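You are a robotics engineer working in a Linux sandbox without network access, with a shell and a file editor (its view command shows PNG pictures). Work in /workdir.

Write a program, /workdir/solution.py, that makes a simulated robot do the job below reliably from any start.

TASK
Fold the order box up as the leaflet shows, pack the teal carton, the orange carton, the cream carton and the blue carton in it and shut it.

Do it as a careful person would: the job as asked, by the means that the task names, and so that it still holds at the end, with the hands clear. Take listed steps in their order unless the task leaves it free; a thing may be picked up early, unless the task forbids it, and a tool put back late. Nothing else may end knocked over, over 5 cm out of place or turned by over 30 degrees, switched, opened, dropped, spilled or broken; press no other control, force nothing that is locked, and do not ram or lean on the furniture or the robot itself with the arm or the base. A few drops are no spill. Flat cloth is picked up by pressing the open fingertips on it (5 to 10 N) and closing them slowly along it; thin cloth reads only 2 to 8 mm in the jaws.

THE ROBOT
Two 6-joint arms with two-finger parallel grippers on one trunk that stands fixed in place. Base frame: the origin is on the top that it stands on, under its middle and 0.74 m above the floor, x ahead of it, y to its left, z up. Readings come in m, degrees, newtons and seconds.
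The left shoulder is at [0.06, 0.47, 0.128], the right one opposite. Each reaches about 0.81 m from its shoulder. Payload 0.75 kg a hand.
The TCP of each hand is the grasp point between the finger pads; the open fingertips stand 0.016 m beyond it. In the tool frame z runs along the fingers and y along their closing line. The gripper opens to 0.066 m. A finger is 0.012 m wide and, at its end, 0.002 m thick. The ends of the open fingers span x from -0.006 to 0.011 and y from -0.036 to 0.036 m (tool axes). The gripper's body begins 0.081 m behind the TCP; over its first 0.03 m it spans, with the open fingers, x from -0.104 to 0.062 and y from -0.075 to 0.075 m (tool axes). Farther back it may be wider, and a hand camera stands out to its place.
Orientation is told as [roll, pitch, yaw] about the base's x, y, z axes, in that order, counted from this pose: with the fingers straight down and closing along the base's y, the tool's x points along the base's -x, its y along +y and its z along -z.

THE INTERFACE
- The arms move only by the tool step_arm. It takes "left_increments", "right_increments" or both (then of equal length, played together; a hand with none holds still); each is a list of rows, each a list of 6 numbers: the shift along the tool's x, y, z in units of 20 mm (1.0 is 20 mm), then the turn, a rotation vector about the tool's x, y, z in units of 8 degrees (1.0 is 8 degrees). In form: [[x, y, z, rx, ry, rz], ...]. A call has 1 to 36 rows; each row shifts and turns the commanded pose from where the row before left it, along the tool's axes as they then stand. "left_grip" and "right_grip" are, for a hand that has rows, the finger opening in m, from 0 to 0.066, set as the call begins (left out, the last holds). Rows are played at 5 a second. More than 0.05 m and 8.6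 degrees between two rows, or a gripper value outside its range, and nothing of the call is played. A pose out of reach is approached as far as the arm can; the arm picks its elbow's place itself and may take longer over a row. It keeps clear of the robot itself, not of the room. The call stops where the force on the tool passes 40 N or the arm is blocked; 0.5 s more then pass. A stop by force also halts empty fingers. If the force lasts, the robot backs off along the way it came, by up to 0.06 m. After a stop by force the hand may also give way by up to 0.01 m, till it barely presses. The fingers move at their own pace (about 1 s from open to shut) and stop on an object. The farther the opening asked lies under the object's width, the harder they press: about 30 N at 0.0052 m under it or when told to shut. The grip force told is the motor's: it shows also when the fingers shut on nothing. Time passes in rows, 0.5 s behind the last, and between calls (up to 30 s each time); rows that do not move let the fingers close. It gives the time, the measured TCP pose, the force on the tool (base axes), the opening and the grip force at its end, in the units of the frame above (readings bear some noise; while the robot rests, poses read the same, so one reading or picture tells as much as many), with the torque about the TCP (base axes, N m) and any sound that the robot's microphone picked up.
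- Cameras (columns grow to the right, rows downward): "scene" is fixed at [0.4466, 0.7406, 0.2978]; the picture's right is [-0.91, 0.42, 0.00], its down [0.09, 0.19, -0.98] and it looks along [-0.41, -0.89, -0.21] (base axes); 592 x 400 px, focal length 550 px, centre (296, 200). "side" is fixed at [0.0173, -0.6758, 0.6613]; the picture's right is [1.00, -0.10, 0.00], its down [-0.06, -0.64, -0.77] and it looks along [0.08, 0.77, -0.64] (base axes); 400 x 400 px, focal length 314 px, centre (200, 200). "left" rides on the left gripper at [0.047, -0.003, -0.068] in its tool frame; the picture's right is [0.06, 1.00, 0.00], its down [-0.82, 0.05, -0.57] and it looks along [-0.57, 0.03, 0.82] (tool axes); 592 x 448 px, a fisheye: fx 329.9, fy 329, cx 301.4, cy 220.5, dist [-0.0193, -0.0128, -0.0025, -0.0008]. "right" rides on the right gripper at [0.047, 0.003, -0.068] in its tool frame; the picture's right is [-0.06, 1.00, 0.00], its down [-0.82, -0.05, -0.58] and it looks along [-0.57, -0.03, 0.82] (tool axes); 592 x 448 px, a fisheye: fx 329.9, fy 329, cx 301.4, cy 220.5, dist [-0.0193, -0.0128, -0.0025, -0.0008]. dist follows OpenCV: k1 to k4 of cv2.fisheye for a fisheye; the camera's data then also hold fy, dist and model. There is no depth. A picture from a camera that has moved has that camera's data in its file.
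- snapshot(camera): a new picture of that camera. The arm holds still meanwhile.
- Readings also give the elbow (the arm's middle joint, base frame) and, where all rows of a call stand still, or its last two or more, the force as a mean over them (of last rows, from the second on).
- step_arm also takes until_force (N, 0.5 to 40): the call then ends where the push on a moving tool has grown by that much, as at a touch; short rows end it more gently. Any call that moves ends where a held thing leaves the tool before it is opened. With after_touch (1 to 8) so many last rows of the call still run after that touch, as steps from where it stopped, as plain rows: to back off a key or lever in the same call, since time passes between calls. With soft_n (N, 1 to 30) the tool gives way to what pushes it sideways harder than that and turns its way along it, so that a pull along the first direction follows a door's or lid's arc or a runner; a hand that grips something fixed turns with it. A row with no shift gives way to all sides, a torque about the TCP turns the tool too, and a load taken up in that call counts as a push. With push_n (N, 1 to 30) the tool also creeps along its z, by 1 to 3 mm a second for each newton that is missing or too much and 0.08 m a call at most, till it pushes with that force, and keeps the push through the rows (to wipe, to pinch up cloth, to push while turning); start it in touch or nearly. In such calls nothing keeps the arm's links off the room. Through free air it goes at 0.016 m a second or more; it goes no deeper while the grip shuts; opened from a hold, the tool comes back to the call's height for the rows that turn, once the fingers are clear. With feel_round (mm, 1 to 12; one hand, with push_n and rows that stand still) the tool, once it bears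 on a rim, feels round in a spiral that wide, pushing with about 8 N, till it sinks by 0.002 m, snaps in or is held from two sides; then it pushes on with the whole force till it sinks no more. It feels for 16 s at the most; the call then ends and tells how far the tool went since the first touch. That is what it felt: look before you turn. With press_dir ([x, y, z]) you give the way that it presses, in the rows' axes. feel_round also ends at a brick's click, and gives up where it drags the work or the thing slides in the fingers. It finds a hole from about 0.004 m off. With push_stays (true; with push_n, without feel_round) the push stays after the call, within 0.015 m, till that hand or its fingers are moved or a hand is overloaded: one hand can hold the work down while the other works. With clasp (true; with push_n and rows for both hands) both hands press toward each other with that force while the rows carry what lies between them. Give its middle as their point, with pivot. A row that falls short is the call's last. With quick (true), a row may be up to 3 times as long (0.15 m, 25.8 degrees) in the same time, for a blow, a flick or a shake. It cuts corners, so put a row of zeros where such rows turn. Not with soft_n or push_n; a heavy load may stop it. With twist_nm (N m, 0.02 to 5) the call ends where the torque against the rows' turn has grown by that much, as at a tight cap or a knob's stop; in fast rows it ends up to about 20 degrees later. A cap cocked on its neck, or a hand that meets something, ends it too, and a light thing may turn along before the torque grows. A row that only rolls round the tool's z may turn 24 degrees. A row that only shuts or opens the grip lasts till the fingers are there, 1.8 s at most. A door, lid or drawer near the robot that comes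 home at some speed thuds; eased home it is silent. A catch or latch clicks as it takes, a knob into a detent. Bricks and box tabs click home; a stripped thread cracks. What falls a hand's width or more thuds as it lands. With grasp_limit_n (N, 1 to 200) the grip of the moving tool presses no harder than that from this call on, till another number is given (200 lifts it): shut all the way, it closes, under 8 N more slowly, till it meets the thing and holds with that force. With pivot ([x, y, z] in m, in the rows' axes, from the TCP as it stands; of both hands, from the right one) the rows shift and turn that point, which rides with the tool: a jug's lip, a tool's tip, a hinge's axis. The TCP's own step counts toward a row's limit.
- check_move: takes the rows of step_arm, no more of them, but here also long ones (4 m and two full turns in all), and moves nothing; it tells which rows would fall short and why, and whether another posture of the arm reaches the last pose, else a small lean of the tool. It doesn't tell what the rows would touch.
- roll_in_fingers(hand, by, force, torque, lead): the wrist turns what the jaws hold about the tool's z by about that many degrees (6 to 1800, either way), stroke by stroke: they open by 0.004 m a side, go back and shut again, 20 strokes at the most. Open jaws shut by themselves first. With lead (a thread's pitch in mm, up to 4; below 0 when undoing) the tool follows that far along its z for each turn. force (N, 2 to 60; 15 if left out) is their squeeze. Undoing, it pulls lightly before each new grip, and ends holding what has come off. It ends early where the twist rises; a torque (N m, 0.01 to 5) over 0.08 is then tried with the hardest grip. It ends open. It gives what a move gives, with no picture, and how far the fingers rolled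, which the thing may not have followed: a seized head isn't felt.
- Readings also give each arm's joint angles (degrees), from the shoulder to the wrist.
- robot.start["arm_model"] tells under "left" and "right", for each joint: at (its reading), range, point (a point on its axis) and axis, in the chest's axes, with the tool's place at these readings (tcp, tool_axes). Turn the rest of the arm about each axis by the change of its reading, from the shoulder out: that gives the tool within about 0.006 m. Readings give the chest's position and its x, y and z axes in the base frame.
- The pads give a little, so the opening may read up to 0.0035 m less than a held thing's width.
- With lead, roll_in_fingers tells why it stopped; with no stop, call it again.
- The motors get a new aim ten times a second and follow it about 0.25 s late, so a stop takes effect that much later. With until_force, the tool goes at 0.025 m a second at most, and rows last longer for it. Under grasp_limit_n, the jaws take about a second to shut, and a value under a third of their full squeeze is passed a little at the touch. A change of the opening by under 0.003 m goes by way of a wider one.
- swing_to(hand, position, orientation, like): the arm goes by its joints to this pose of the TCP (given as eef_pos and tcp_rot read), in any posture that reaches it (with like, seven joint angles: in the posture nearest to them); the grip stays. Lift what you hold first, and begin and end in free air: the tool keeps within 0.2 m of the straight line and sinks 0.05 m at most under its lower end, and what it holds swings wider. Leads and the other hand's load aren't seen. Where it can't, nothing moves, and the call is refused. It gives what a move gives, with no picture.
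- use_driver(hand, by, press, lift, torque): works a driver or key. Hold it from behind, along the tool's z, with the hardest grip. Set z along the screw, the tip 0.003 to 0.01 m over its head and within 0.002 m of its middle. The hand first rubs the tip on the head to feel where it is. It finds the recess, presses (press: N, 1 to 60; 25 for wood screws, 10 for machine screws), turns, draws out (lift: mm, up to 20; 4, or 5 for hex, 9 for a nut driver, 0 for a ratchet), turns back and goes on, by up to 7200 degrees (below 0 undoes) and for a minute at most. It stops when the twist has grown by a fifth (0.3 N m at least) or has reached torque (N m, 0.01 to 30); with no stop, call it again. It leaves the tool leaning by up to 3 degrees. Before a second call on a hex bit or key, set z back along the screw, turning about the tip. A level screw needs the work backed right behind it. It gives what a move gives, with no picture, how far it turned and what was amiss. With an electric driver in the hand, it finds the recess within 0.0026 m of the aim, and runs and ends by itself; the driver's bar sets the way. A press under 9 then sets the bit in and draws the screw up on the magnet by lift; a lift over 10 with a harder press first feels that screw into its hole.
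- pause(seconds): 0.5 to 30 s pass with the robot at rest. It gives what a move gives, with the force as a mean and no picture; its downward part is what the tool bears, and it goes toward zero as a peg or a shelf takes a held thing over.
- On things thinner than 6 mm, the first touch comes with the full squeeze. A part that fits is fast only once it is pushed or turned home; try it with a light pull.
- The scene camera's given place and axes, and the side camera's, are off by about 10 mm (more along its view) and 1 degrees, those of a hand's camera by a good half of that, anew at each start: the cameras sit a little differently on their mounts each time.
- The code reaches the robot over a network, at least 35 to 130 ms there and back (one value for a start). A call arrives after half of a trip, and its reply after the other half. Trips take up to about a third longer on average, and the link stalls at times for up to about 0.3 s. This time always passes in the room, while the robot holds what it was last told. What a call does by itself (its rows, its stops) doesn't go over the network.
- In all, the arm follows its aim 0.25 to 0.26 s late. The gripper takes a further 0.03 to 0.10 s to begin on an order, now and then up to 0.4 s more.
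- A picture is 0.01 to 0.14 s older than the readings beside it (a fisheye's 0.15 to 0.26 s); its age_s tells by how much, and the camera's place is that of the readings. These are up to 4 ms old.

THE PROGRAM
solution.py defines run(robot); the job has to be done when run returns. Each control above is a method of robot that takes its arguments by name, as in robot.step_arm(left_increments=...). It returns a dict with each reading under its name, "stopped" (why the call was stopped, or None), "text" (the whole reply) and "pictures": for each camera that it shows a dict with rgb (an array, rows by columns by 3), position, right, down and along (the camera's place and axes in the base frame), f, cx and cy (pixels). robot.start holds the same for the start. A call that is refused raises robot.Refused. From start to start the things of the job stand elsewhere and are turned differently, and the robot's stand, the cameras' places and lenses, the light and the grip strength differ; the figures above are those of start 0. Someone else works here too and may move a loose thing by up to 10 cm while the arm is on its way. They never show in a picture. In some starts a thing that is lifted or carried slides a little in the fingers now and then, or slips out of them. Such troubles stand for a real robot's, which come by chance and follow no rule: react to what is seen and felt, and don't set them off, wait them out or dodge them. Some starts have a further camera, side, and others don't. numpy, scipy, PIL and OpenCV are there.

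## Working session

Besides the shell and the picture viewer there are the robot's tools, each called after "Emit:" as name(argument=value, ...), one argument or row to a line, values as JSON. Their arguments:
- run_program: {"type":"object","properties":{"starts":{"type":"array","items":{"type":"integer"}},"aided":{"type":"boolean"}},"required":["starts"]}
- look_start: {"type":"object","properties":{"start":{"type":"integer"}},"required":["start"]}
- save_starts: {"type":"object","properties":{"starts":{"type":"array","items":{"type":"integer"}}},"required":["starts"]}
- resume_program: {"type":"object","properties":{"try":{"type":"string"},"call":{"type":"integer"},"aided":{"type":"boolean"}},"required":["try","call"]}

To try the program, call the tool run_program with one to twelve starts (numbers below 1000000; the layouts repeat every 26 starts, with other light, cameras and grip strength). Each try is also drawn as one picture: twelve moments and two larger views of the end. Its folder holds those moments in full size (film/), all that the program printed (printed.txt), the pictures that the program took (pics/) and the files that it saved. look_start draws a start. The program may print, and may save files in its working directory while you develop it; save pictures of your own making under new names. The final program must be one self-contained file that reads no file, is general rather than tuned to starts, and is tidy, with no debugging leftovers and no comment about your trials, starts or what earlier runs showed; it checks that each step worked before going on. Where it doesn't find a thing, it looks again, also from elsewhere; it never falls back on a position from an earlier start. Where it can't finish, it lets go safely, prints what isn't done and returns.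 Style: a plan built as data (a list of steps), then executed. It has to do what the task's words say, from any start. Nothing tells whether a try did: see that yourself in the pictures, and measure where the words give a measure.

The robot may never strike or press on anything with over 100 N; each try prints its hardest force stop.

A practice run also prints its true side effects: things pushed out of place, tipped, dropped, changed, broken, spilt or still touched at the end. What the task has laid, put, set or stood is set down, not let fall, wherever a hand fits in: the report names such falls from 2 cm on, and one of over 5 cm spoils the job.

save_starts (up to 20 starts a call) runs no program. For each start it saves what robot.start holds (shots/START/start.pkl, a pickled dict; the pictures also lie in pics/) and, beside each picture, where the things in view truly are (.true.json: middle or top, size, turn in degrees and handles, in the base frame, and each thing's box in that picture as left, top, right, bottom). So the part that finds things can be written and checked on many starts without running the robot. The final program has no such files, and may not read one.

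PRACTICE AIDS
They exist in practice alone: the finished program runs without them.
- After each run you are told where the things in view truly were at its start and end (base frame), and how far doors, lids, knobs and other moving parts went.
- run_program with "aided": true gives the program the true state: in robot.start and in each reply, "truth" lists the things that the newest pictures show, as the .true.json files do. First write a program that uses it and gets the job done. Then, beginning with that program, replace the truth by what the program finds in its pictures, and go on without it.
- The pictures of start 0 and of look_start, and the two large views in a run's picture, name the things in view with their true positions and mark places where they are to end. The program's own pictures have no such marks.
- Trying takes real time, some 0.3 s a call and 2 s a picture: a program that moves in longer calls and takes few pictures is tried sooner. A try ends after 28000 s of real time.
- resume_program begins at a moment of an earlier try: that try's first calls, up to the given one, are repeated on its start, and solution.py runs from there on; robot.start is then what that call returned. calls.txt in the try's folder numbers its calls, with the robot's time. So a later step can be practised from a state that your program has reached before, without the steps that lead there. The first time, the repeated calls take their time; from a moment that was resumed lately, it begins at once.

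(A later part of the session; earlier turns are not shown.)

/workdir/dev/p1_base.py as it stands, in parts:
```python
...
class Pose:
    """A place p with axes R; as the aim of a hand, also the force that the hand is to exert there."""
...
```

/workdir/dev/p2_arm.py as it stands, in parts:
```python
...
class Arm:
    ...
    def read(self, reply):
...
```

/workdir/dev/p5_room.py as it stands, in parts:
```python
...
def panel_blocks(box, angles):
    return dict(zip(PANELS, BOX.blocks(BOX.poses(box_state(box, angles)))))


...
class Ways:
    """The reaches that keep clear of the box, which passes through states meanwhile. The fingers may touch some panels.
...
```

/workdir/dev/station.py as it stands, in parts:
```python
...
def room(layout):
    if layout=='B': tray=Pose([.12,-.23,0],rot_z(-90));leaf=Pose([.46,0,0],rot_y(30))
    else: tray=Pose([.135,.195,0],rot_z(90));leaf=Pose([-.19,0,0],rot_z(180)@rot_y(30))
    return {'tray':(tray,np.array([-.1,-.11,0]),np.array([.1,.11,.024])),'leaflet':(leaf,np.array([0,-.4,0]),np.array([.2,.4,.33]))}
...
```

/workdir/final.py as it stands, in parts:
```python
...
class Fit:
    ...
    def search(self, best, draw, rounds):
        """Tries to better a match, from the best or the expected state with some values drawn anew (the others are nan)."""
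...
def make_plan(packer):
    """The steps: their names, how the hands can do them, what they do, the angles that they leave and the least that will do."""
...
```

```bash
cd /workdir; sed -n 1,50p dev/p3_box.py; cat > tmp/cb.py <<'E'
import sys,re,glob
for a in sys.argv[1:]:
  for f in sorted(glob.glob(f'/workdir/runs/{a}*/printed.txt')):
    L=open(f).read().split('\n');o=[];use=''
    def g(l,k):
        m=re.search(rf' {k}=(-?\d+)',l);return m[1] if m else '0'
    for l in L:
        if l.startswith('   use'): use=l
        if re.match(r'## .* roll the inner',l): o=[f"wt{g(l,'wt')}"]
        if re.match(r'\d+ tip ',l):
            P=re.findall(r'([lr]) at\[(.*?)\] e\[(.*?)\] F\[(.*?)\] w(\S+)',l);P.sort(key=lambda p:float(p[4]));h,c=P
            if len(o)==1: o.append(f"{c[0]}@{c[1].split()[0]} h@{' '.join(h[1].split()[:2])}")
            o.append(f"| lift{float(h[2].split()[2]):.1f} e({','.join(str(round(float(x))) for x in c[2].split())}) Fu{c[3].split()[0]} bw{g(l,'bw')} l{g(l,'l')} wt{g(l,'wt')}")
        if re.match(r'## .* crease the back',l): o.append(f"=> bw{g(l,'bw')} wt{g(l,'wt')}");print(f.split('/')[-2],*o);break
E
python3 tmp/cb.py 064
```

```text
# ---------------------------------------------------------------- the box
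# Box frame: the origin lies under the middle of the floor, u (x) runs to the box's right, v (y) toward its lid.

CARD, SPACING = 0.003, 0.003  # the card's thickness; the distance between marks on an edge
HALF_WIDTH, HALF_DEPTH, WALL = 0.0965, 0.0715, 0.048


def mirrored(half):
    return half + [(-u, v) for u, v in half[::-1]]


def make_panels():
    """name: (parent, point on the crease, axis that folds it up, outline counter-clockwise), lying flat, in m."""
    panels = {
        "floor": (None, (0, 71.5), (-1, 0), mirrored([(96.5, -71.5), (96.5, 71.5)])),
        "front": ("floor", (0, -71.5), (-1, 0), mirrored([(97, -119.6), (97, -71.5)])),
        "top": ("front", (0, -119.6), (-1, 0), mirrored([(94.3, -126.6), (94.3, -119.6)])),
        "inner": ("top", (0, -126.6), (-1, 0), mirrored(
            [(37, -172.6), (38, -175.8), (69, -175.8), (70, -172.6), (90.8, -172.6), (94, -126.6)])),
        "back": ("floor", (0, 71.5), (1, 0), mirrored([(96.5, 71.5), (96.5, 119.6)])),
        "lid": ("back", (0, 119.6), (1, 0), mirrored([(92.2, 119.6), (92.2, 252.7)])),
        "flap": ("lid", (0, 252.7), (1, 0), mirrored([(86.8, 252.7), (75.5, 292.3)])),
    }
    right = {
        "side": ("floor", (96.5, 0), (0, -1), [(96.5, -68.3), (144.5, -68.3), (144.5, 68.3), (96.5, 68.3)]),
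        "front ear": ("side", (0, -68.3), (-1, 0),
                      [(99.8, -128.4), (132.5, -128.4), (142.6, -108.3), (142.6, -68.3), (99.8, -68.3)]),
        "back ear": ("side", (0, 68.3), (1, 0),
                     [(99.6, 68.3), (142.6, 68.3), (142.6, 104), (132.4, 123.8), (99.6, 123.8)]),
        "wing": ("lid", (92.2, 0), (0, -1),
                 [(92.2, 126), (100, 127.5), (108, 133), (120, 146), (132, 169.5), (132, 230), (92.2, 245.8)]),
    }
    for name, (parent, point, axis, outline) in right.items():
        for side, sign in (("right ", 1), ("left ", -1)):
            panels[side + name] = (side + parent if parent == "side" else parent, (point[0] * sign, point[1]),
                                   (axis[0], axis[1] * sign), [(u * sign, v) for u, v in outline[::sign]])
    return {name: (parent, np.r_[np.array(point) / 1000, CARD / 2], np.r_[axis, 0.0], np.array(outline) / 1000)
            for name, (parent, point, axis, outline) in panels.items()}


PANELS = make_panels()
CREASES = list(PANELS)[1:]
SLOTS = [np.array([(a, -67), (a, -62.7), (b, -62.7), (b, -67)]) / 1000 for a, b in ((35.8, 71.5), (-71.5, -35.8))]


class Shape:
    """A thing of flat panels that creases join, with marks along its edges; its tint is red and blue against green, and a tolerance.

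    Its state is x, y, z (m), its yaw and the angles of its creases (degrees). A mark lies on a cut edge, at the upper face (1) or
064_start15 wt88 r@-96 h@16 89 | lift1.9 e(0,-2,-2) Fu13 bw8 l6 wt86 | lift5.5 e(0,-8,-2) Fu13 bw9 l14 wt82 | lift5.3 e(-2,-5,-1) Fu5 bw9 l14 wt81 | lift5.0 e(-3,-4,-1) Fu4 bw9 l14 wt81 => bw0 wt80
064_start208 wt88 r@97 h@-13 86 | lift-0.2 e(0,-1,0) Fu4 bw18 l0 wt88 | lift-0.2 e(0,-1,0) Fu3 bw33 l0 wt88 => bw12 wt88
064_start210 wt90 r@-97 h@13 88 | lift-0.4 e(0,-1,-1) Fu2 bw18 l0 wt90 | lift-0.4 e(-1,-1,-1) Fu-11 bw33 l0 wt90 => bw12 wt90
064_start213 wt88 r@97 h@-15 85 | lift-0.1 e(1,-1,-1) Fu3 bw18 l0 wt88 | lift-0.1 e(1,-2,0) Fu3 bw33 l0 wt88 => bw12 wt88
064_start214 wt85 r@-97 h@1 86 | lift-0.3 e(0,1,0) Fu-6 bw19 l0 wt85 | lift-0.3 e(0,1,0) Fu-4 bw34 l0 wt81 => bw12 wt81
064_start215 wt88 r@-95 h@16 89 | lift-0.1 e(2,0,-1) Fu11 bw18 l0 wt88 | lift-0.1 e(1,0,0) Fu13 bw33 l0 wt88 => bw12 wt88
064_start217 wt90 r@-97 h@0 89 | lift-0.4 e(0,1,0) Fu-4 bw18 l0 wt90 | lift-0.4 e(-1,1,-1) Fu-6 bw33 l0 wt90 => bw12 wt90
064_start22 wt84 l@-97 h@10 90 | lift-0.2 e(0,-2,-1) Fu7 bw18 l0 wt84 | lift-0.2 e(0,-2,0) Fu9 bw33 l0 wt84 => bw12 wt84
064_start24 wt88 r@-97 h@0 85 | lift-0.3 e(0,0,-1) Fu-5 bw18 l0 wt88 | lift-0.3 e(0,-1,-2) Fu-6 bw33 l0 wt88 => bw11 wt88
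064_start29 wt89 r@96 h@-1 87 | lift-0.2 e(0,0,0) Fu-7 bw18 l0 wt89 | lift-0.2 e(0,0,0) Fu-6 bw32 l0 wt89 => bw12 wt89
064_start37 wt89 r@-96 h@2 90 | lift-1.0 e(1,0,-1) Fu-6 bw19 l0 wt89 | lift-1.0 e(0,0,-1) Fu-6 bw34 l0 wt89 => bw12 wt89
064_start38 wt88 r@95 h@-17 86 | lift-0.6 e(-1,0,0) Fu3 bw18 l0 wt88 | lift-0.7 e(-2,0,0) Fu1 bw32 l0 wt88 => bw12 wt88
```

```bash
cd /workdir; for f in runs/064_start*/printed.txt runs/060_start15/printed.txt; do echo -n "$f "; grep -E "^[0-9]+ tip |^## .*roll the inner" $f | head -3 | while read l; do echo -n "$(echo "$l" | grep -oE ' (lbe|rbe|ls|rs)=[-0-9?]+' | sort | tr -d '\n') |"; done; echo; done; grep -E "^[0-9]+ ear|^## .* ear" runs/064_start15/printed.txt | cut -c1-260
```

```text
runs/064_start15/printed.txt  lbe=86? ls=89? rbe=63 rs=89? | lbe=86 ls=89 rbe=63 rs=89 | lbe=86 ls=89 rbe=64 rs=88 |
runs/064_start208/printed.txt  lbe=86 ls=89 rbe=86 rs=90 | lbe=86 ls=89 rbe=86 rs=90 | lbe=86 ls=89 rbe=86 rs=90 |
runs/064_start210/printed.txt  lbe=84 ls=90 rbe=86 rs=90 | lbe=84 ls=91 rbe=86 rs=89 | lbe=85 ls=90 rbe=86 rs=89 |
runs/064_start213/printed.txt  lbe=86 ls=90 rbe=86 rs=90 | lbe=86 ls=90 rbe=86 rs=89 | lbe=86 ls=90 rbe=86 rs=90 |
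runs/064_start214/printed.txt  lbe=86 ls=89? rbe=81? rs=89? | lbe=86 ls=90 rbe=81 rs=89 | lbe=86 ls=90 rbe=83 rs=88 |
runs/064_start215/printed.txt  lbe=86 ls=89? rbe=86 rs=89? | lbe=86 ls=89 rbe=86 rs=89 | lbe=86 ls=89 rbe=86 rs=89 |
runs/064_start217/printed.txt  lbe=86? ls=89? rbe=85 rs=90? | lbe=86 ls=90 rbe=85 rs=90 | lbe=86 ls=90 rbe=85 rs=90 |
runs/064_start22/printed.txt  lbe=86 ls=89 rbe=85 rs=89 | lbe=86 ls=90 rbe=85 rs=89 | lbe=86 ls=90 rbe=85 rs=89 |
runs/064_start24/printed.txt  lbe=87 ls=89 rbe=86 rs=89 | lbe=87 ls=90 rbe=86 rs=89 | lbe=87 ls=90 rbe=86 rs=89 |
runs/064_start29/printed.txt  lbe=86 ls=89? rbe=87? rs=89? | lbe=86 ls=89 rbe=87 rs=90 | lbe=86 ls=89 rbe=87 rs=90 |
runs/064_start37/printed.txt  lbe=86 ls=90 rbe=86 rs=89 | lbe=86 ls=90 rbe=86 rs=89 | lbe=86 ls=90 rbe=86 rs=89 |
runs/064_start38/printed.txt  lbe=86 ls=89 rbe=86 rs=90 | lbe=86 ls=89 rbe=86 rs=90 | lbe=86 ls=89 rbe=86 rs=90 |
runs/060_start15/printed.txt  lbe=86? ls=90? rbe=70? rs=90? | lbe=86 ls=90 rbe=71 rs=88 | lbe=86 ls=90 rbe=72 rs=88 |
126 ear l at[-49   2   3] e[ 1.9  1.3 -0.1] F[-1 -2 16] w0.0 g23.5 | r at[ 85 -34  35] e[-0.6  0.6  0.8] F[-10 -11  -2] w1.9 g30.2 box [0.244, 0.022, 0.002] 10.0 t0 lbe=-32 ls=91 lfe=-32 rbe=-26 rs=88 rfe=157
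## 133 t=251 cpu=161 turn the right front ear in box [0.244, 0.022, 0.002] 10.0 t0 lbe=-32 ls=91 lfe=-32 rbe=-26 rs=88 rfe=87
145 ear l at[85 33 35] e[-0.7 -1.4  1. ] F[-2  6  3] w1.9 g30.3 | r at[-50  -1   4] e[ 1.  -0.3  0.2] F[ 2  5 16] w0.0 g23.1 box [0.244, 0.021, 0.002] 9.0 t0 lbe=-32 ls=91 lfe=-32 rbe=158 rs=88 rfe=87
## 152 t=286 cpu=163 turn the right back ear in box [0.244, 0.021, 0.002] 10.0 t0 lbe=-32 ls=91 lfe=-32 rbe=86 rs=89 rfe=87
164 ear l at[-85  35  35] e[0.1 0.6 0.7] F[-1 12  2] w1.9 g30.5 | r at[50 -1  4] e[-0.3 -1.1 -0.2] F[-2 -2 18] w0.0 g23.7 box [0.244, 0.021, 0.002] 10.0 t0 lbe=158 ls=88 lfe=-32 rbe=86 rs=89 rfe=87
## 171 t=322 cpu=166 turn the left back ear in box [0.244, 0.021, 0.002] 10.0 t0 lbe=86 ls=88 lfe=-32? rbe=86 rs=89 rfe=87
181 ear l at[  1 170   3] e[-0.9  0.8 -0.1] F[-1  2 19] w0.0 g23.4 | r at[-88 -34  34] e[-2.5  1.1 -0.6] F[ -5 -12   0] w1.9 g30.0 box [0.239, 0.02, 0.002] 9.0 t0 lbe=86 ls=89 lfe=158 rbe=86 rs=89? rfe=87?
## 188 t=350 cpu=167 turn the left front ear in box [0.239, 0.02, 0.002] 9.0 t0 lbe=86 ls=88 lfe=87 rbe=86? rs=89? rfe=87?
```

```bash
cd /workdir; cat > tmp/ear.py <<'E'
import sys,re,glob
for a in sys.argv[1:]:
  for f in sorted(glob.glob(f'/workdir/runs/{a}*/printed.txt')):
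    L=open(f).read().split('\n');cur={};use='';out=[]
    for l in L:
        if l.startswith('   use'): use=l
        if 'crease the back wall box' in l: break
        for k,v,q in re.findall(r' (lbe|rbe|lfe|rfe)=(-?\d+)(\??)',l):
            v=int(v)
            if not q:
                if cur.get(k,0)>=80 and cur[k]<100 and v<cur[k]-3 and v<84: out.append(f'{k} {cur[k]}->{v} at: {l[:42]}\n     {use[:260]}')
                cur[k]=v
    if out: print(f.split('/')[-2],*out,sep='\n   ')
E
python3 tmp/ear.py 064 060 059 058 057
```

```text
064_start15
   rbe 86->40 at: prise z0=0.5 g6.4 N14 at[1.03 2.73 0.55] z
        use room 10 r c0 [   0 -143    4] z[ 0.   0.1 -1. ] x[-1. -0. -0.] q5 33 || l c8 [30 35  3] z[-0.3 -0.6 -0.7] x[-0.9  0.5 -0. ] q5 42
060_start15
   rbe 86->49 at: prise z0=0.4 g5.9 N14 at[0.77 0.47 0.62] z
        use room 10 r c0 [   0 -143    4] z[ 0.   0.1 -1. ] x[-1. -0. -0.] q5 33 || l c8 [30 35  3] z[-0.3 -0.6 -0.7] x[-0.9  0.5 -0. ] q5 42
```

```bash
cd /workdir; cat > tmp/cross.py <<'E'
import sys; sys.path.insert(0,'/workdir/dev')
import devlib; from devlib import *
plan=make_plan('left');angles=dict.fromkeys(PANELS,0.)
init=Ways.__init__
def new(self,angles,push,reaches,states,touched,since=0):
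    init(self,angles,push,reaches,states,touched,since)
    bad={}
    for i,state in enumerate(states):
        for name,(pose,low,high) in panel_blocks(Pose([0,0,0]),{**angles,**state}).items():
            pts=self.points[:,min(i,self.P.shape[1]-1)]
            if name in touched: pts=pts[:,FINGERS:]
            ins=(pts-pose.p)@pose.R;inp=np.all((ins[...,:2]>low[:2])&(ins[...,:2]<high[:2]),axis=-1)&(np.abs(ins[...,2])<.02)
            c=(inp&(ins[...,2]>0)).any(axis=1)&(inp&(ins[...,2]<0)).any(axis=1)
            if c.any(): bad.setdefault(name,set()).update(np.flatnonzero(c))
    print('   ',len(self.reaches),{k:(len(v),round(self.room[list(v)].max()*1e3)) for k,v in bad.items()})
Ways.__init__=new
for st in plan:
    print(st.words);st.task(angles,**st.settings);angles={**angles,**st.result}
E
python3 tmp/cross.py
```

```text
fold the left side up
    28 {}
    592 {'left side': (6, 5), 'left front ear': (1, 6), 'left back ear': (1, 6)}
fold the right side up
    28 {}
    534 {'left side': (4, 7), 'left front ear': (1, 6), 'left back ear': (1, 6), 'right side': (6, 5), 'right front ear': (1, 6), 'right back ear': (1, 6)}
turn the right front ear in
    8 {}
    356 {'right side': (1, 6), 'left side': (2, 8)}
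turn the right back ear in
    8 {}
    348 {'right side': (1, 6), 'left side': (2, 8), 'right front ear': (2, 10)}
turn the left back ear in
    8 {}
    338 {'right side': (1, 8), 'left side': (1, 6), 'right front ear': (2, 10), 'right back ear': (1, 5)}
turn the left front ear in
    8 {}
    326 {'right side': (1, 8), 'left side': (1, 6), 'right back ear': (2, 9), 'left back ear': (2, 8)}
bend the front wall up
    4 {}
    417 {'right side': (1, 5), 'left side': (1, 5), 'right back ear': (21, 15), 'left back ear': (21, 15), 'inner': (14, 10)}
roll the inner wall into its slots
    6 {}
    306 {'right back ear': (9, 16), 'left back ear': (9, 16), 'inner': (35, 14)}
    160 {}
crease the back wall
    96 {}
    211 {'right back ear': (3, 12), 'left back ear': (3, 12), 'right side': (1, 7), 'left side': (1, 7)}
fold the flap up
    40 {}
    420 {'right side': (1, 5), 'left side': (1, 5), 'right back ear': (3, 5), 'left back ear': (3, 5)}
fold the left wing up
    20 {}
    510 {'flap': (4, 8), 'right side': (1, 8), 'right back ear': (2, 5), 'left back ear': (1, 5)}
fold the right wing up
    20 {}
    494 {'flap': (4, 8), 'left side': (1, 8), 'right back ear': (1, 5), 'left back ear': (2, 5), 'left wing': (6, 5)}
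raise the lid
    20 {}
    37 {'front': (2, 6), 'top': (16, 7), 'inner': (25, 8)}
pack the teal carton
    7 {}
pack the orange carton
    7 {}
pack the cream carton
    7 {}
pack the blue carton
    7 {}
shut the lid
    60 {}
    20 {}
```

```bash
cd /workdir; sed -n 55,62p runs/064_start214/printed.txt | cut -c1-260; for f in runs/0{58,59,60,64}_start*/printed.txt; do grep -E "^## .*roll the inner" $f | tail -1 | grep -oE ' (lbe|rbe)=[-0-9]+' | cut -d= -f2; done | sort -n | uniq -c; grep -h "see.* look.* ear:" runs/06[04]*/printed.txt | cut -c1-120 | head -30
```

```text
STATE 113
   use room 16 l c4 [ 96 104  34] z[-0.   0.3 -1. ] x[0.  1.  0.3] q5 60 || r c7 [  0 170   3] z[-0.3 -0.4 -0.9] x[ 0.9 -0.5 -0. ] q5 66
   see116 glance sh2.40 am22 e(0.5,0.3,0.7)
   see121 glance sh2.04 am51 e(0.9,-0.4,0.5)
123 ear l at[82 42 35] e[-3.4  7.4  0.5] F[ 6 13 -3] w4.8 g33.3 | r at[ -1 170   3] e[ 0.5 -1.  -0.2] F[ 0 -1 17] w0.0 g23.3 box [0.233, 0.102, 0.004] -120.0 t2 rbe=145 lbe=-21 ls=88? rs=84 lfe=-21? fw=1 bw=2 rfe=87
   look 0 [62.69  2.24 53.95] True True
   see130 look sh2.24 am54 e(-0.1,-0.4,0.3)
## 130 t=242 cpu=158 turn the right back ear in box [0.233, 0.103, 0.002] -121.0 t0 rbe=81 lbe=-21 ls=88 rs=86 lfe=-21? fw=1? rfe=87
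      1 63
      1 70
      1 81
      1 83
      3 84
     14 85
     54 86
      5 87
   see100 look sh2.12 am75 e(-0.5,-0.8,0.0) right back ear:-32/-29
   see106 look sh2.16 am113 e(-0.6,0.5,-0.0) right front ear:-36/-30
   see104 look sh2.19 am99 e(-0.8,1.2,0.4) right back ear:-34/-37
   see410 look sh1.97 am48 e(0.5,0.0,0.3) left front ear:84/90
   see427 look sh1.91 am99 e(0.9,-0.3,0.2) left front ear:83/90
   see442 look sh1.94 am112 e(-0.2,-1.6,0.2) left front ear:83/90
   see539 look sh2.04 am71 e(1.4,1.6,0.3) left front ear:83/90 flap:88/85
   see95 look sh2.22 am90 e(-0.2,0.7,0.0) right back ear:-28/-34
   see112 look sh2.04 am66 e(-0.2,0.4,-0.2) right front ear:93/87
   see601 look sh1.91 am31 e(-1.1,0.4,0.0) left front ear:83/90
   see204 look sh1.92 am119 e(-0.5,-0.8,-0.2) left front ear:91/88
   see393 look sh1.94 am160 e(0.3,-0.4,0.7) left front ear:83/90
   see403 look sh1.89 am33 e(1.1,-1.3,0.5) left front ear:83/90
   see548 look sh2.23 am78 e(0.9,0.7,-0.5) left front ear:83/90 right front ear:83/90
   see97 look sh2.18 am106 e(0.2,0.8,0.7) right back ear:-35/-32
   see195 look sh1.91 am91 e(0.2,-0.1,-0.0) left front ear:93/86
   see61 look sh1.97 am108 e(0.4,-0.1,-0.2) left front ear:-32/-23
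   see96 look sh2.19 am98 e(0.2,-0.2,0.4) right front ear:-32/-13
   see62 look sh2.16 am72 e(-0.5,-0.9,0.1) left back ear:-32/-20
   see72 look sh2.03 am44 e(-4.5,0.8,0.7) left back ear:-32/-20
   see82 look sh1.96 am42 e(-4.1,1.0,0.3) left back ear:-32/-20
   see106 look sh2.08 am104 e(-0.9,-0.0,-0.1) left back ear:-31/-19 right back ear:-34/-38
   see570 look sh2.10 am70 e(-0.3,0.3,0.4) left front ear:83/90
   see105 look sh2.19 am112 e(-0.1,0.7,-0.3) right front ear:-34/-26
   see115 look sh1.94 am110 e(-0.6,-0.2,0.0) right front ear:94/88
   see308 look sh1.89 am61 e(0.8,-0.1,-0.6) right front ear:80/90
   see330 look sh1.93 am91 e(0.6,-0.8,-0.3) right front ear:80/90
   see428 look sh1.87 am43 e(1.5,0.4,-0.2) right front ear:80/90
   see444 look sh1.96 am100 e(-0.5,0.7,-0.4) right front ear:79/90
   see540 look sh2.30 am69 e(0.3,1.5,-0.4) right front ear:83/90 left front ear:96/90
```

```bash
cd /workdir; sed -n 7,33p runs/064_start38/printed.txt | cut -c1-270; grep -n -B14 -A12 "pack the orange carton: " runs/064_start38/printed.txt | sed -E 's/ (lbe|lfe|rbe|rfe|ls|rs|llw|rlw|lf|fw|wt|iw)=-?[0-9]+\??//g' | cut -c1-200
```

```text
STATE 34
   [ 0.91  0.58 -0.24 -3.58  0.71  0.04] [-1.08  4.09  5.07] [ 0.47  0.03 -0.07] [-0.29 -0.37  0.65]
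   [-0.37 -0.3   0.02  2.83 -0.33  1.09] [ 6.89  1.36 -7.72] [ 0.39 -0.24  0.07] [0.29 0.38 0.26]
total 129 flsu:9 
   ->(24,-10,100)n5 toll0/0 frsu:15 trfei:20 trbei:20 
   ->(22,-6,120)n2 toll0/0 tlbei:17 tlfei:20 
   ->(20,-16,40)n8 toll1/0 bfwu:20 
   ->(22,-12,80)n4 toll0/1 riwiis:17 
   ->(6,-18,-60)n14 toll1/0 cbw:20 ffu:20 flwu:20 frwu:18 
   ->(20,-4,-160)n10 toll0/0 rl:18 ptc:20 poc:20 pcc:20 pbc:20 sl:20
   use room 9 r c7 [-115    0    4] z[ 0.1  0.  -1. ] x[-0. -1. -0.] q5 26 || l c5 [13  0  3] z[-0.5  0.  -0.9] x[-0.9 -0.   0.5] q5 27
   see37 glance sh2.46 am40 e(-0.4,-0.4,0.0)
   see43 glance sh2.46 am39 e(-1.5,0.1,-0.1)
prise z0=0.5 g5.2 N14 at[ 0.59 -1.16  0.58] z[ 0.16 -0.   -0.99] -> g10.6 w48 at[-37.36  -0.6   25.17] box [0.148, -0.085, 0.001] 84.0 t0 ls=31
   see49 glance sh2.49 am39 e(-1.8,-0.3,-0.2)
50 land -0.3 r at[-136  -13   19] e[-0.5 -1.4  1.7] F[-11   1  20] w54.6 g0.1 box [0.148, -0.085, 0.002] 84.0 t0 ls=10
  !! 51 ['stopped in row 12 (right hand): the force on the tool passed its limit at 47 N (the readings are from after the stop); the commanded pose is now the measured one']
fold the left side up: a move was cut short: stopped in row 12 (right hand): the force on the tool passed its limit at 47 N (the readings are from after the stop); the commanded pose is now the measured one
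   look 0 [78.7   2.1  76.76] True False
   look 1 [164.96   2.16 148.34] True False
   see65 look sh2.16 am148 e(-0.5,-0.1,0.5)
## 65 t=120 cpu=98 fold the left side up box [0.15, -0.069, 0.002] 84.0 t0 ls=23 rs=1
   use room 20 r c9 [-115    0    4] z[ 0.1  0.  -1. ] x[-0.  1. -0.] q5 37 || l c8 [13  0  3] z[-0.6  0.3 -0.7] x[-0.5 -0.9 -0. ] q5 42
   see69 glance sh2.23 am37 e(0.5,1.5,0.5)
   see75 glance sh2.45 am29 e(-1.8,0.9,0.3)
76 land 0.0 r at[-135   14   16] e[-1.3  0.7  2. ] F[-7 -2 18] w54.6 g0.1 box [0.15, -0.07, 0.002] 84.0 t0 ls=23 rs=1
77 top l at[16  0  4] e[-1.  -0.8 -0.6] F[ 1  1 23] w0.0 g23.7 | r at[-53  13  39] e[-4.9 -0.  -3.7] F[-15   2   6] w55.2 g1.8 box [0.15, -0.069, 0.002] 84.0 t0 lfe=-10 ls=140 lbe=-10 rs=1
250-489 down l at[ -46 -192   13] e[0.2 0.5 1.5] F[-1  1  3] w62.0 g0.0 box [0.203, -0.045, 0.002] -160.0 t0 bw=43? l=9
251-490 grip l at[ -46 -193   11] e[ 0.5 -0.  -0.7] F[-1  0  3] w41.6 g15.1 box [0.203, -0.045, 0.002] -160.0 t0 bw=43? l=9
252-   see494 glance sh2.03 am71 e(0.4,-0.1,-0.6)
253-496 set l at[-37 -24  12] e[1.5 0.1 1.6] F[1 1 3] w41.6 g15.8 box [0.203, -0.045, 0.002] -160.0 t0 bw=43 l=9?
254-   carton teal [0.229, -0.008, 0.013] -71.0 0 e [ 1.2 -0.6 -0.6] 1 in box [-36.66 -25.     2.4 ] 91
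255-## 499 t=840 cpu=146 pack the teal carton box [0.203, -0.045, 0.002] -160.0 t0 bw=43 l=9
256-STATE 499
257-   use room 20 l c3 [-37 -24  12] z[ 0.   0.2 -1. ] x[-0.  -1.  -0.2] q5 51
258-   carton orange [0.204, 0.229, 0.013] 71.0 0 e [-0.72 -1.02 -1.27] -1 in box [ -92.89 -256.81    2.73] -129
259-   use room 20 l c0 [ -93 -257   42] z[ 0.  0. -1.] x[0.6 0.8 0. ] q5 54
260-   carton orange [0.204, 0.229, 0.013] 71.0 0 e [ 0.76  0.17 -1.32] 0 in box [ -92.88 -258.71    2.68] -128
261-507 down l at[ -93 -257   13] e[0.2 1.5 0.9] F[1 1 3] w60.1 g0.0 box [0.203, -0.045, 0.002] -160.0 t0 bw=43 l=9
262-508 grip l at[ -93 -258   11] e[ 0.1  0.2 -0.4] F[-1  1  4] w39.4 g15.8 box [0.203, -0.045, 0.002] -160.0 t0 bw=43 l=9
263-  !! 510 ['stopped (left hand): the held thing left the tool; the commanded pose is now the measured one']
264:pack the orange carton: the left arm did not arrive: stopped (left hand): the held thing left the tool; the commanded pose is now the measured one
265-   look 0 [120.05   2.05 116.45] True True
266-   see518 look sh2.05 am116 e(0.1,-0.4,-0.3)
267-## 518 t=866 cpu=149 pack the orange carton box [0.203, -0.045, 0.002] -160.0 t0 bw=43? l=9
268-   use room 20 l c3 [-37 -24  12] z[ 0.   0.2 -1. ] x[-0.  -1.  -0.2] q5 51
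269-   carton orange [0.215, 0.084, 0.017] -8.0 26 e [ 2.8   5.78 -4.97] 0 in box [ -60.02 -120.87    3.03] 153
270-   use room 20 l c6 [ -60 -121   42] z[-0.4  0.2 -0.9] x[ 0.8 -0.4 -0.4] q5 33
271-   carton orange [0.215, 0.084, 0.017] -8.0 26 e [-1.37 -1.24 -5.07] 0 in box [ -53.07 -116.58    2.93] 153
272-526 down l at[ -53 -116   12] e[ 0.5  0.5 -0.2] F[-1  1  5] w60.1 g0.2 box [0.203, -0.045, 0.002] -160.0 t0 bw=43? l=9
273-527 grip l at[ -53 -117   11] e[ 0.4 -0.8 -1. ] F[ 0 -1  6] w41.6 g15.9 box [0.203, -0.045, 0.002] -160.0 t0 bw=43? l=9
274-   see532 glance sh1.84 am51 e(-0.1,0.9,-0.5)
275-534 set l at[ 38 -21  13] e[0.7 0.2 3.3] F[ 0 -4  7] w41.6 g16.3 box [0.203, -0.045, 0.002] -160.0 t0 bw=43 l=9?
276-   carton orange [0.165, -0.037, 0.012] -70.0 0 e [ 1.19 -0.21 -0.6 ] 0 in box [ 33.45 -19.9    2.4 ] 90
```

```bash
cd /workdir; sed -n 50,111p dev/p3_box.py; grep -c "carton: " runs/05[6-9]*/printed.txt runs/06*/printed.txt | grep -v ":0"; grep -h "carton: " runs/05[6-9]*/printed.txt runs/06*/printed.txt | cut -c1-140; ls -d runs/05[6-9]* runs/06* | wc -l
```

```text
    Its state is x, y, z (m), its yaw and the angles of its creases (degrees). A mark lies on a cut edge, at the upper face (1) or
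    the lower (-1), or on a crease (0); inward leads from it into its panel, beyond along the cut or into the neighbouring panel."""

    def __init__(self, panels, thickness, holes=(), tint=None):
        self.panels, self.thickness, self.tint = panels, thickness, tint
        self.turns = np.eye(len(panels), dtype=bool)  # for each panel, the creases that move it
        names, rows = list(panels), []
        for number, (name, (parent, _, _, outline)) in enumerate(panels.items()):
            upper = names.index(parent or name)
            self.turns[number] |= self.turns[upper]
            creases = {child: (p[:2], [x[1], -x[0]]) for child, (up, p, x, _) in panels.items() if up and name in (up, child)}
            for ring in [outline, *(() if parent else holes)]:
                for a, b in zip(ring, np.roll(ring, -1, axis=0)):
                    length = np.linalg.norm(b - a)
                    along = np.r_[b - a, 0] / length
                    inward = np.cross(UP, along)
                    on = [child for child, (p, normal) in creases.items() if np.abs(([a, b] - p) @ normal).max() < 1e-4]
                    faces = [(upper, 0, -inward)] * (name in on) if on else [(number, 1, -UP), (number, -1, UP)]
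                    rows += [(number, other, face, np.r_[a, (1 + face) * thickness / 2] + along * t, along, inward, beyond)
                             for t in np.arange(SPACING, length - 0.002, SPACING) for other, face, beyond in faces]
        self.panel, self.neighbour, self.face, self.place, self.along, self.inward, self.beyond = map(np.array, zip(*rows))
        self.low, self.high = ([np.r_[end(outline, axis=0), z] for *_, outline in panels.values()]
                               for end, z in ((np.min, 0), (np.max, thickness)))

    def poses(self, state):
        """Where each panel's flat outline goes."""
        poses = {None: Pose(state[:3], rot_z(state[3]))}
        for (name, (parent, point, axis, _)), angle in zip(self.panels.items(), np.radians(state[4:])):
            R = turn(axis, angle)
            poses[name] = poses[parent] @ Pose(point - R @ point, R)
        return [poses[name] for name in self.panels]

    def blocks(self, poses):
        return list(zip(poses, self.low, self.high))


def block_shape(size, tint=None):
    """A block that tips over its near edge."""
    outline = np.array([(-1, -1), (1, -1), (1, 1), (-1, 1)]) * size[:2] / 2
    return Shape({"block": (None, np.r_[0, -size[1] / 2, 0], np.eye(3)[0], outline)}, size[2], tint=tint)


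def box_state(box, angles):
    """Creases that are left out lie flat. The floor's angle is that by which the box tips over its back crease."""
    return np.r_[box.p, box.yaw, [angles.get(name, 0.0) for name in PANELS]]


def panel_poses(angles):
    return dict(zip(PANELS, BOX.poses(box_state(Pose([0, 0, 0]), angles))))


BOX = Shape(PANELS, CARD, SLOTS)

# The cartons: length, width and height, and the place of each in the box.
CARTONS = {"teal": (0.058, 0.042, 0.02), "orange": (0.062, 0.04, 0.018), "cream": (0.05, 0.036, 0.018), "blue": (0.054, 0.04, 0.02)}
PLACES = {name: Pose([u, v, CARD], rot_z(90)) for name, u, v in (
    ("teal", -0.037, -0.024), ("orange", 0.037, -0.022), ("cream", 0.037, 0.0398), ("blue", -0.037, 0.0378))}
# Their tints: red and blue against green, the spread of these, and by how much being brighter than the ground counts.
TINTS = {"teal": (-0.8, 0.02, 0.35, 0), "orange": (0.8, -1.1, 0.55, 0), "cream": (0.01, -0.09, 0.09, 3), "blue": (-0.38, 0.55, 0.25, 0)}
SHAPES = {name: block_shape(size, TINTS[name]) for name, size in CARTONS.items()}
TRAY = block_shape((0.17, 0.2, 0.009), (-0.05, 0.1, 0.13, 0))
LEAFLET = block_shape((0.42, 0.3, 0.001))
runs/056_start3/printed.txt:1
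runs/057_start1/printed.txt:2
runs/059_start26/printed.txt:1
runs/059_start29/printed.txt:5
runs/059_start31/printed.txt:3
runs/059_start36/printed.txt:1
runs/060_start16/printed.txt:1
runs/060_start17/printed.txt:4
runs/060_start19/printed.txt:2
runs/060_start22/printed.txt:3
runs/060_start23/printed.txt:1
runs/060_start24/printed.txt:8
runs/060_start25/printed.txt:1
runs/064_start38/printed.txt:1
pack the blue carton: the blue carton is not where it was
pack the teal carton: the left arm did not arrive: stopped (left hand): the held thing left the tool; the commanded pose is now the measured
pack the blue carton: the fingers have missed the blue carton
pack the cream carton: the fingers have missed the cream carton
pack the orange carton: there is no room for the hands
pack the orange carton: there is no room for the hands
pack the orange carton: there is no room for the hands
pack the orange carton: there is no room for the hands
pack the orange carton: there is no room for the hands
pack the orange carton: the left arm did not arrive: stopped (left hand): the held thing left the tool; the commanded pose is now the measur
pack the orange carton: a move was cut short: stopped in row 5 (left hand): the force on the tool passed its limit at 46 N (the readings are
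pack the cream carton: the fingers have missed the cream carton
pack the blue carton: the fingers have missed the blue carton
pack the teal carton: the teal carton is not where it was
pack the cream carton: the cream carton is not where it was
pack the cream carton: the cream carton is not to be seen
pack the cream carton: the cream carton is not to be seen
pack the cream carton: the fingers have missed the cream carton
pack the orange carton: the orange carton is not where it was
pack the orange carton: the fingers have missed the orange carton
pack the teal carton: the teal carton is not where it was
pack the blue carton: the right arm did not arrive: stopped (right hand): the held thing left the tool; the commanded pose is now the measur
pack the blue carton: a move was cut short: stopped in row 3 (right hand): the held thing left the tool; the commanded pose is now the measu
pack the teal carton: the teal carton is not where it was
pack the cream carton: the cream carton is not where it was
pack the cream carton: the cream carton is not where it was
pack the cream carton: there is no room for the hands
pack the cream carton: there is no room for the hands
pack the cream carton: the cream carton is not where it was
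pack the cream carton: there is no room for the hands
pack the cream carton: there is no room for the hands
pack the cream carton: there is no room for the hands
pack the teal carton: the teal carton is not where it was
pack the orange carton: the left arm did not arrive: stopped (left hand): the held thing left the tool; the commanded pose is now the measur
60
```

```bash
cd /workdir; cat dev/p4b_edges.py
```

```text
# ---------------------------------------------------------------- fitting things to their edges

REACH = 36  # pixels that are searched on either side of a mark
ACROSS = np.arange(-REACH, REACH + 1, dtype=np.float32)
NUDGE = np.r_[0.0012, 0.0012, 0.0013, np.radians([0.3] * 3)]  # how far a camera may be from where it is reckoned to be

# The kinds of marks: what a step down and a step up in whiteness count there, and what it costs if there is neither.
CUT, OUTLINE, OUTLINE_ON_CARD, CUT_OUTLINE, CUT_ON_CARD, FAINT = range(6)
WORTH = np.float32([[1, 0, 0.37], [1, 0.25, 0.38], [0.7, 0.4, 0.19], [0.2, 0.65, 0.17], [0, 0.75, 0.22], [0.5, 0.55, 0.17]])

Match = collections.namedtuple("Match", "score share amount offset normal")


def dot(a, b):
    return np.einsum("...i,...i", a, b)


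def ray_hits(origin, rays, blocks):
    """For each block and ray, the part of the ray's length at which it enters the block; inf where it passes by."""
    R, p, low, high = (np.float32(part) for part in zip(*((pose.R, pose.p, low, high) for pose, low, high in blocks)))
    origin, rays = R.swapaxes(1, 2) @ np.float32(origin - p)[..., None], R.swapaxes(1, 2) @ np.float32(rays.T) + 1e-12
    a, b = (low[..., None] + 0.0003 - origin) / rays, (high[..., None] - 0.0003 - origin) / rays
    enter, leave = np.minimum(a, b).max(axis=1), np.maximum(a, b).min(axis=1)
    return np.where((enter < leave) & (leave > 0), enter, np.inf)


def peaks(steps, soft):
    """Near 1 where a step is clear and the steepest of its neighbours."""
    steps = np.maximum(steps, 0)
    return steps ** 2 / (maximum_filter1d(steps, 7, axis=1) ** 2 + soft ** 2)


def marks_in(view, camera, shape, state, others):
    """The marks that a view should show: pixel, way across the edge, kind, length, and pixels gone across for each change of the
    state and each nudge of the camera."""
    poses, seen = shape.poses(state), camera.inv()
    R, p = np.array([pose.R for pose in poses]), np.array([pose.p for pose in poses])
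    points = dot(R[shape.panel], shape.place[:, None]) + p[shape.panel]
    use = (view.sample(view.hidden, view.pixels(seen @ points), outside=1, order=0) == 0) & (points[:, 2] > -0.004)
    panel, neighbour, face, points = shape.panel[use], shape.neighbour[use], shape.face[use], points[use]
    along, inward, beyond = (dot(R[each], way[use, None]) for each, way in
                             ((panel, shape.along), (panel, shape.inward), (neighbour, shape.beyond)))
    rays, normals = points - camera.p, R[panel, :, 2]
    across = np.cross(along, rays)
    across /= -np.copysign(np.linalg.norm(across, axis=1) + 1e-12, dot(across, inward))[:, None]
    outline, turned = dot(across, beyond) < 0, -np.sign(dot(normals, rays))
    points += across * ((face == 0) & outline)[:, None] * 0.55 * shape.thickness
    pixels = view.pixels(seen @ points)
    way, tangent = ((view.pixels(seen @ (points + 1e-4 * each)) - pixels) * 1e4 for each in (across, along))
    scale = np.linalg.norm(way, axis=1)[:, None]
    hits = ray_hits(camera.p, rays, shape.blocks(poses) + others)
    hits[panel, np.arange(len(panel))] = hits[neighbour, np.arange(len(panel))] = np.inf
    backed, rim = np.isfinite(hits.min(axis=0)), np.abs(dot(across, beyond)) * shape.thickness * scale[:, 0]
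    kind = np.select([(face == 0) & ~outline, face == -turned, ~outline & (rim > 1.5), turned * normals[:, 2] < -0.25],
                     [np.where(dot(inward, beyond) > -0.85, FAINT, -1), np.where(outline & (rim > 2.5), CUT_OUTLINE + backed, -1),
                      CUT, FAINT], OUTLINE + backed)
    across *= scale
    hinges = np.array([np.r_[pose.R @ axis, np.cross(pose @ point, pose.R @ axis)]
                       for pose, (_, point, axis, _) in zip(poses, shape.panels.values())])
    slopes = np.c_[across, np.radians(np.cross(points - state[:3], across)[:, 2]),
                   np.radians(np.c_[np.cross(points, across), across] @ hinges.T) * shape.turns[panel],
                   -across, -np.cross(points - view.pivot, across)]
    shown = (kind >= 0) & (hits.min(axis=0) > 0.995)
    return pixels[shown], (way / scale)[shown], kind[shown], np.linalg.norm(tangent[shown], axis=1) * SPACING, slopes[shown]


class Fit:
    """The search for the state of a shape that best explains the edges in some views, near an expected state.

    Offsets from that state are counted in spreads, and are followed by those of the cameras."""

    def __init__(self, shape, views, state, spread, others):
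        self.shape, self.views, self.others, self.size = shape, views, others, len(state)
        self.cameras = [view.camera().shifted(-view.pivot) for view in views]
        self.mean, self.spread = np.r_[state, np.zeros(6 * len(views))], np.r_[spread, np.tile(NUDGE, len(views))]
        self.random = np.random.default_rng(0)

    def state(self, match):
        return (self.mean + match.offset * self.spread)[:self.size]

    def doubt(self, match, weights):
        """The spread that is left in a weighted sum of the state."""
        weights = np.pad(weights, (0, len(self.mean) - len(weights))) * self.spread
        return np.sqrt(weights @ np.linalg.solve(match.normal, weights))

    def read(self, offset):
        """For all marks: their slopes, their weights, the evidence for an edge on a line across each, and their costs."""
        values, rows = self.mean + offset * self.spread, []
        for i, (view, camera) in enumerate(zip(self.views, self.cameras)):
            own = self.size + 6 * i + np.arange(6)
            nudge = Pose(view.pivot + values[own[:3]], exp_rot(values[own[3:]]))
            pixels, ways, kinds, lengths, part = marks_in(view, nudge @ camera, self.shape, values[:self.size], self.others)
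            slopes = np.zeros((len(kinds), len(values)))
            slopes[:, np.r_[:self.size, own]] = part
            steps, worth, weights = view.steps(pixels, ways), WORTH[kinds], np.minimum(lengths, 10) / 9
            if self.shape.tint is None:
                steps = 2 * steps[..., 2] - steps[..., 0]
                evidence, costs = worth[:, :1] * peaks(steps, 0.16) + worth[:, 1:2] * peaks(-steps, 0.16), worth[:, 2]
            else:
                evidence, costs = peaks(np.abs(steps).max(axis=2), 0.1), 0.37
            rows.append((slopes * self.spread, weights[:, None], evidence * weights[:, None], costs * weights))
        return [np.concatenate(part, dtype=np.float32) for part in zip(*rows)]

    def climb(self, offset, count, blurs):
        """Lets a swarm of states round an offset settle on the edges, seen ever more sharply; returns the best."""
        slopes, weights, evidence, costs = self.read(offset)
        marks, shape = np.arange(len(slopes)), (count, len(offset))
        typical = np.sqrt((slopes ** 2).sum(axis=0) / ((slopes != 0).sum(axis=0) + 1e-9))
        swarm = self.random.standard_normal(shape) * (self.random.random(shape) < 0.5) * 12 / np.maximum(typical, 9)
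        swarm[0] = 0

        def landing():
            return marks, np.clip(np.rint(swarm @ slopes.T), -REACH, REACH).astype(int) + REACH

        for blur in blurs:
            bell = np.exp(-0.5 * ((ACROSS[:, None] - ACROSS) / blur) ** 2)
            mass = evidence @ bell + 1e-6
            pull = mass / (mass + 0.4 * blur ** 0.5 * weights) * weights / blur ** 2 * (np.abs(ACROSS) < REACH)
            aim = pull * (evidence @ (bell * ACROSS[:, None])) / mass
            for _ in range(2):
                at, spring = landing(), 4 / (3 + (offset + swarm) ** 2)
                normal = (slopes.T * pull[at][:, None]) @ slopes + spring[:, None] * np.eye(len(offset))
                swarm = np.linalg.solve(normal, (aim[at] @ slopes - spring * offset)[..., None])[..., 0]
        support = np.maximum(evidence, 0.8 * maximum_filter1d(evidence, 3, axis=1))[landing()].sum(axis=1)
        scores = support - costs.sum() - 2 * np.log1p((offset + swarm) ** 2 / 3).sum(axis=1)
        best = scores.argmax()
        return Match(scores[best], support[best] / (costs.sum() + 1e-6), costs.sum(), offset + swarm[best], normal[best])

    def settle(self, offset=0.0, count=16):
        return self.climb(self.climb(offset + 0 * self.mean, count, (9, 5, 3, 1.7)).offset, 1, (3, 1.5))

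    def search(self, best, draw, rounds):
        """Tries to better a match, from the best or the expected state with some values drawn anew (the others are nan)."""
        for i in range(rounds):
            drawn = (np.pad(draw(self.random), (0, len(self.mean) - self.size), constant_values=np.nan) - self.mean) / self.spread
            match = self.settle(np.where(np.isnan(drawn), best.offset if i % 3 else 0, drawn), 4)
            best = match if match.score > best.score else best
        return self.climb(self.climb(best.offset, 16, (5, 3, 1.5)).offset, 1, (1.5, 1.2))


def find_thing(shape, views, others, expected=None):
    """Pose of a carton or the tray: the best fit of its edges at the places that have its colour. None if there is none."""
    size = np.ptp([shape.low[0], shape.high[0]], axis=0)[:2].mean()
    xs, ys = np.arange(-0.2, 0.55, size / 12), np.arange(-0.45, 0.45, size / 12)
    grid = np.stack([*np.meshgrid(xs, ys), np.full((len(ys), len(xs)), shape.thickness + CARD)], -1)
    like, bright, seen = np.zeros((3, len(ys), len(xs)))
    for view in views:
        tint, light, free = view.tint_at(grid)
        like += free * np.exp(-0.5 * (((tint - shape.tint[:2]) / shape.tint[2]) ** 2).sum(axis=2))
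        bright, seen = bright + free * (light - np.log(view.white)), seen + free

    def standing_out(values):
        near, far = (gaussian_filter(values, blur) / (gaussian_filter(seen, blur) + 0.1) for blur in (2.5, 9))
        return near, near - far

    near, spots = standing_out(like)
    spots += standing_out(bright)[1] * near * shape.tint[3]
    spots = np.where((spots == maximum_filter(spots, 9)) & (near > 0.3) & (minimum_filter(seen, 5) > 0), spots, 0)

    def fitted(x, y, yaw):
        fit = Fit(shape, views, [x, y, CARD, yaw, 0], [size / 5, size / 5, 0.001, 10, 0.1], others)
        match = fit.climb(fit.settle().offset, 1, (1.5, 1.2))
        x, y, z, yaw, _ = fit.state(match)
        colour = map_coordinates(near, np.array([[y - ys[0]], [x - xs[0]]]) * 12 / size, order=1)[0]
        if DEBUG is not None: DEBUG.append((match.score, match.share, match.amount, colour, x, y, yaw))
        return (match.score + 3) * colour * (colour > 0.3), match.score > 5 and match.share > 1.6, x, y, z, yaw

    fits = [fitted(*expected.p[:2], expected.yaw)] if expected else []
    for i in np.argsort(-spots, axis=None)[:8]:
        if spots.flat[i] > 0.04:
            x, y, _ = grid.reshape(-1, 3)[i]
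            fits += [fitted(x, y, yaw) for yaw in range(0, 180, 20)]
    for turn in (0, 90, 0) if fits else ():
        *_, x, y, _, yaw = max(fits)
        fits += [fitted(x + dx, y + dy, yaw + turn) for dx, dy in itertools.product(np.linspace(-0.4, 0.4, 5) * size, repeat=2)]
    worth, sure, *place, yaw = max(fits, default=[0] * 6)
    if sure and worth > 0:
        return Pose(place, rot_z(expected.yaw + wrap(yaw - expected.yaw, 180) if expected else yaw))
    return None


def find_leaflet(views, blank, way):
    """The block that the leaflet fills, beyond the blank in x; if it is not to be seen, a wall right behind the blank."""
    end = way * ((blank @ box_points({}))[:, 0] * way).max()
    state = np.array([end + way * 0.2, 0, 0, -90 * way, 60])
    fit = Fit(LEAFLET, views, state, [0.1, 0.15, 1e-5, 20, 10], list(panel_blocks(blank, {}).values()))
    match = fit.search(fit.settle(), lambda random: state + random.uniform(-1, 1, 5) * [0.1, 0.2, 0, 25, 10], 400)
    print('   leaflet', fit.state(match), match[:3])
    found = match.share > 1.3 and match.amount > 12
    pose, = LEAFLET.poses(fit.state(match) if found else state - [way * 0.04, 0, 0, 0, 0])
    return pose, np.array([-0.22 if found else -0.4, -0.15, -0.2]), np.array([0.22 if found else 0.4, 0.17, 0.002])
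DEBUG=None
```

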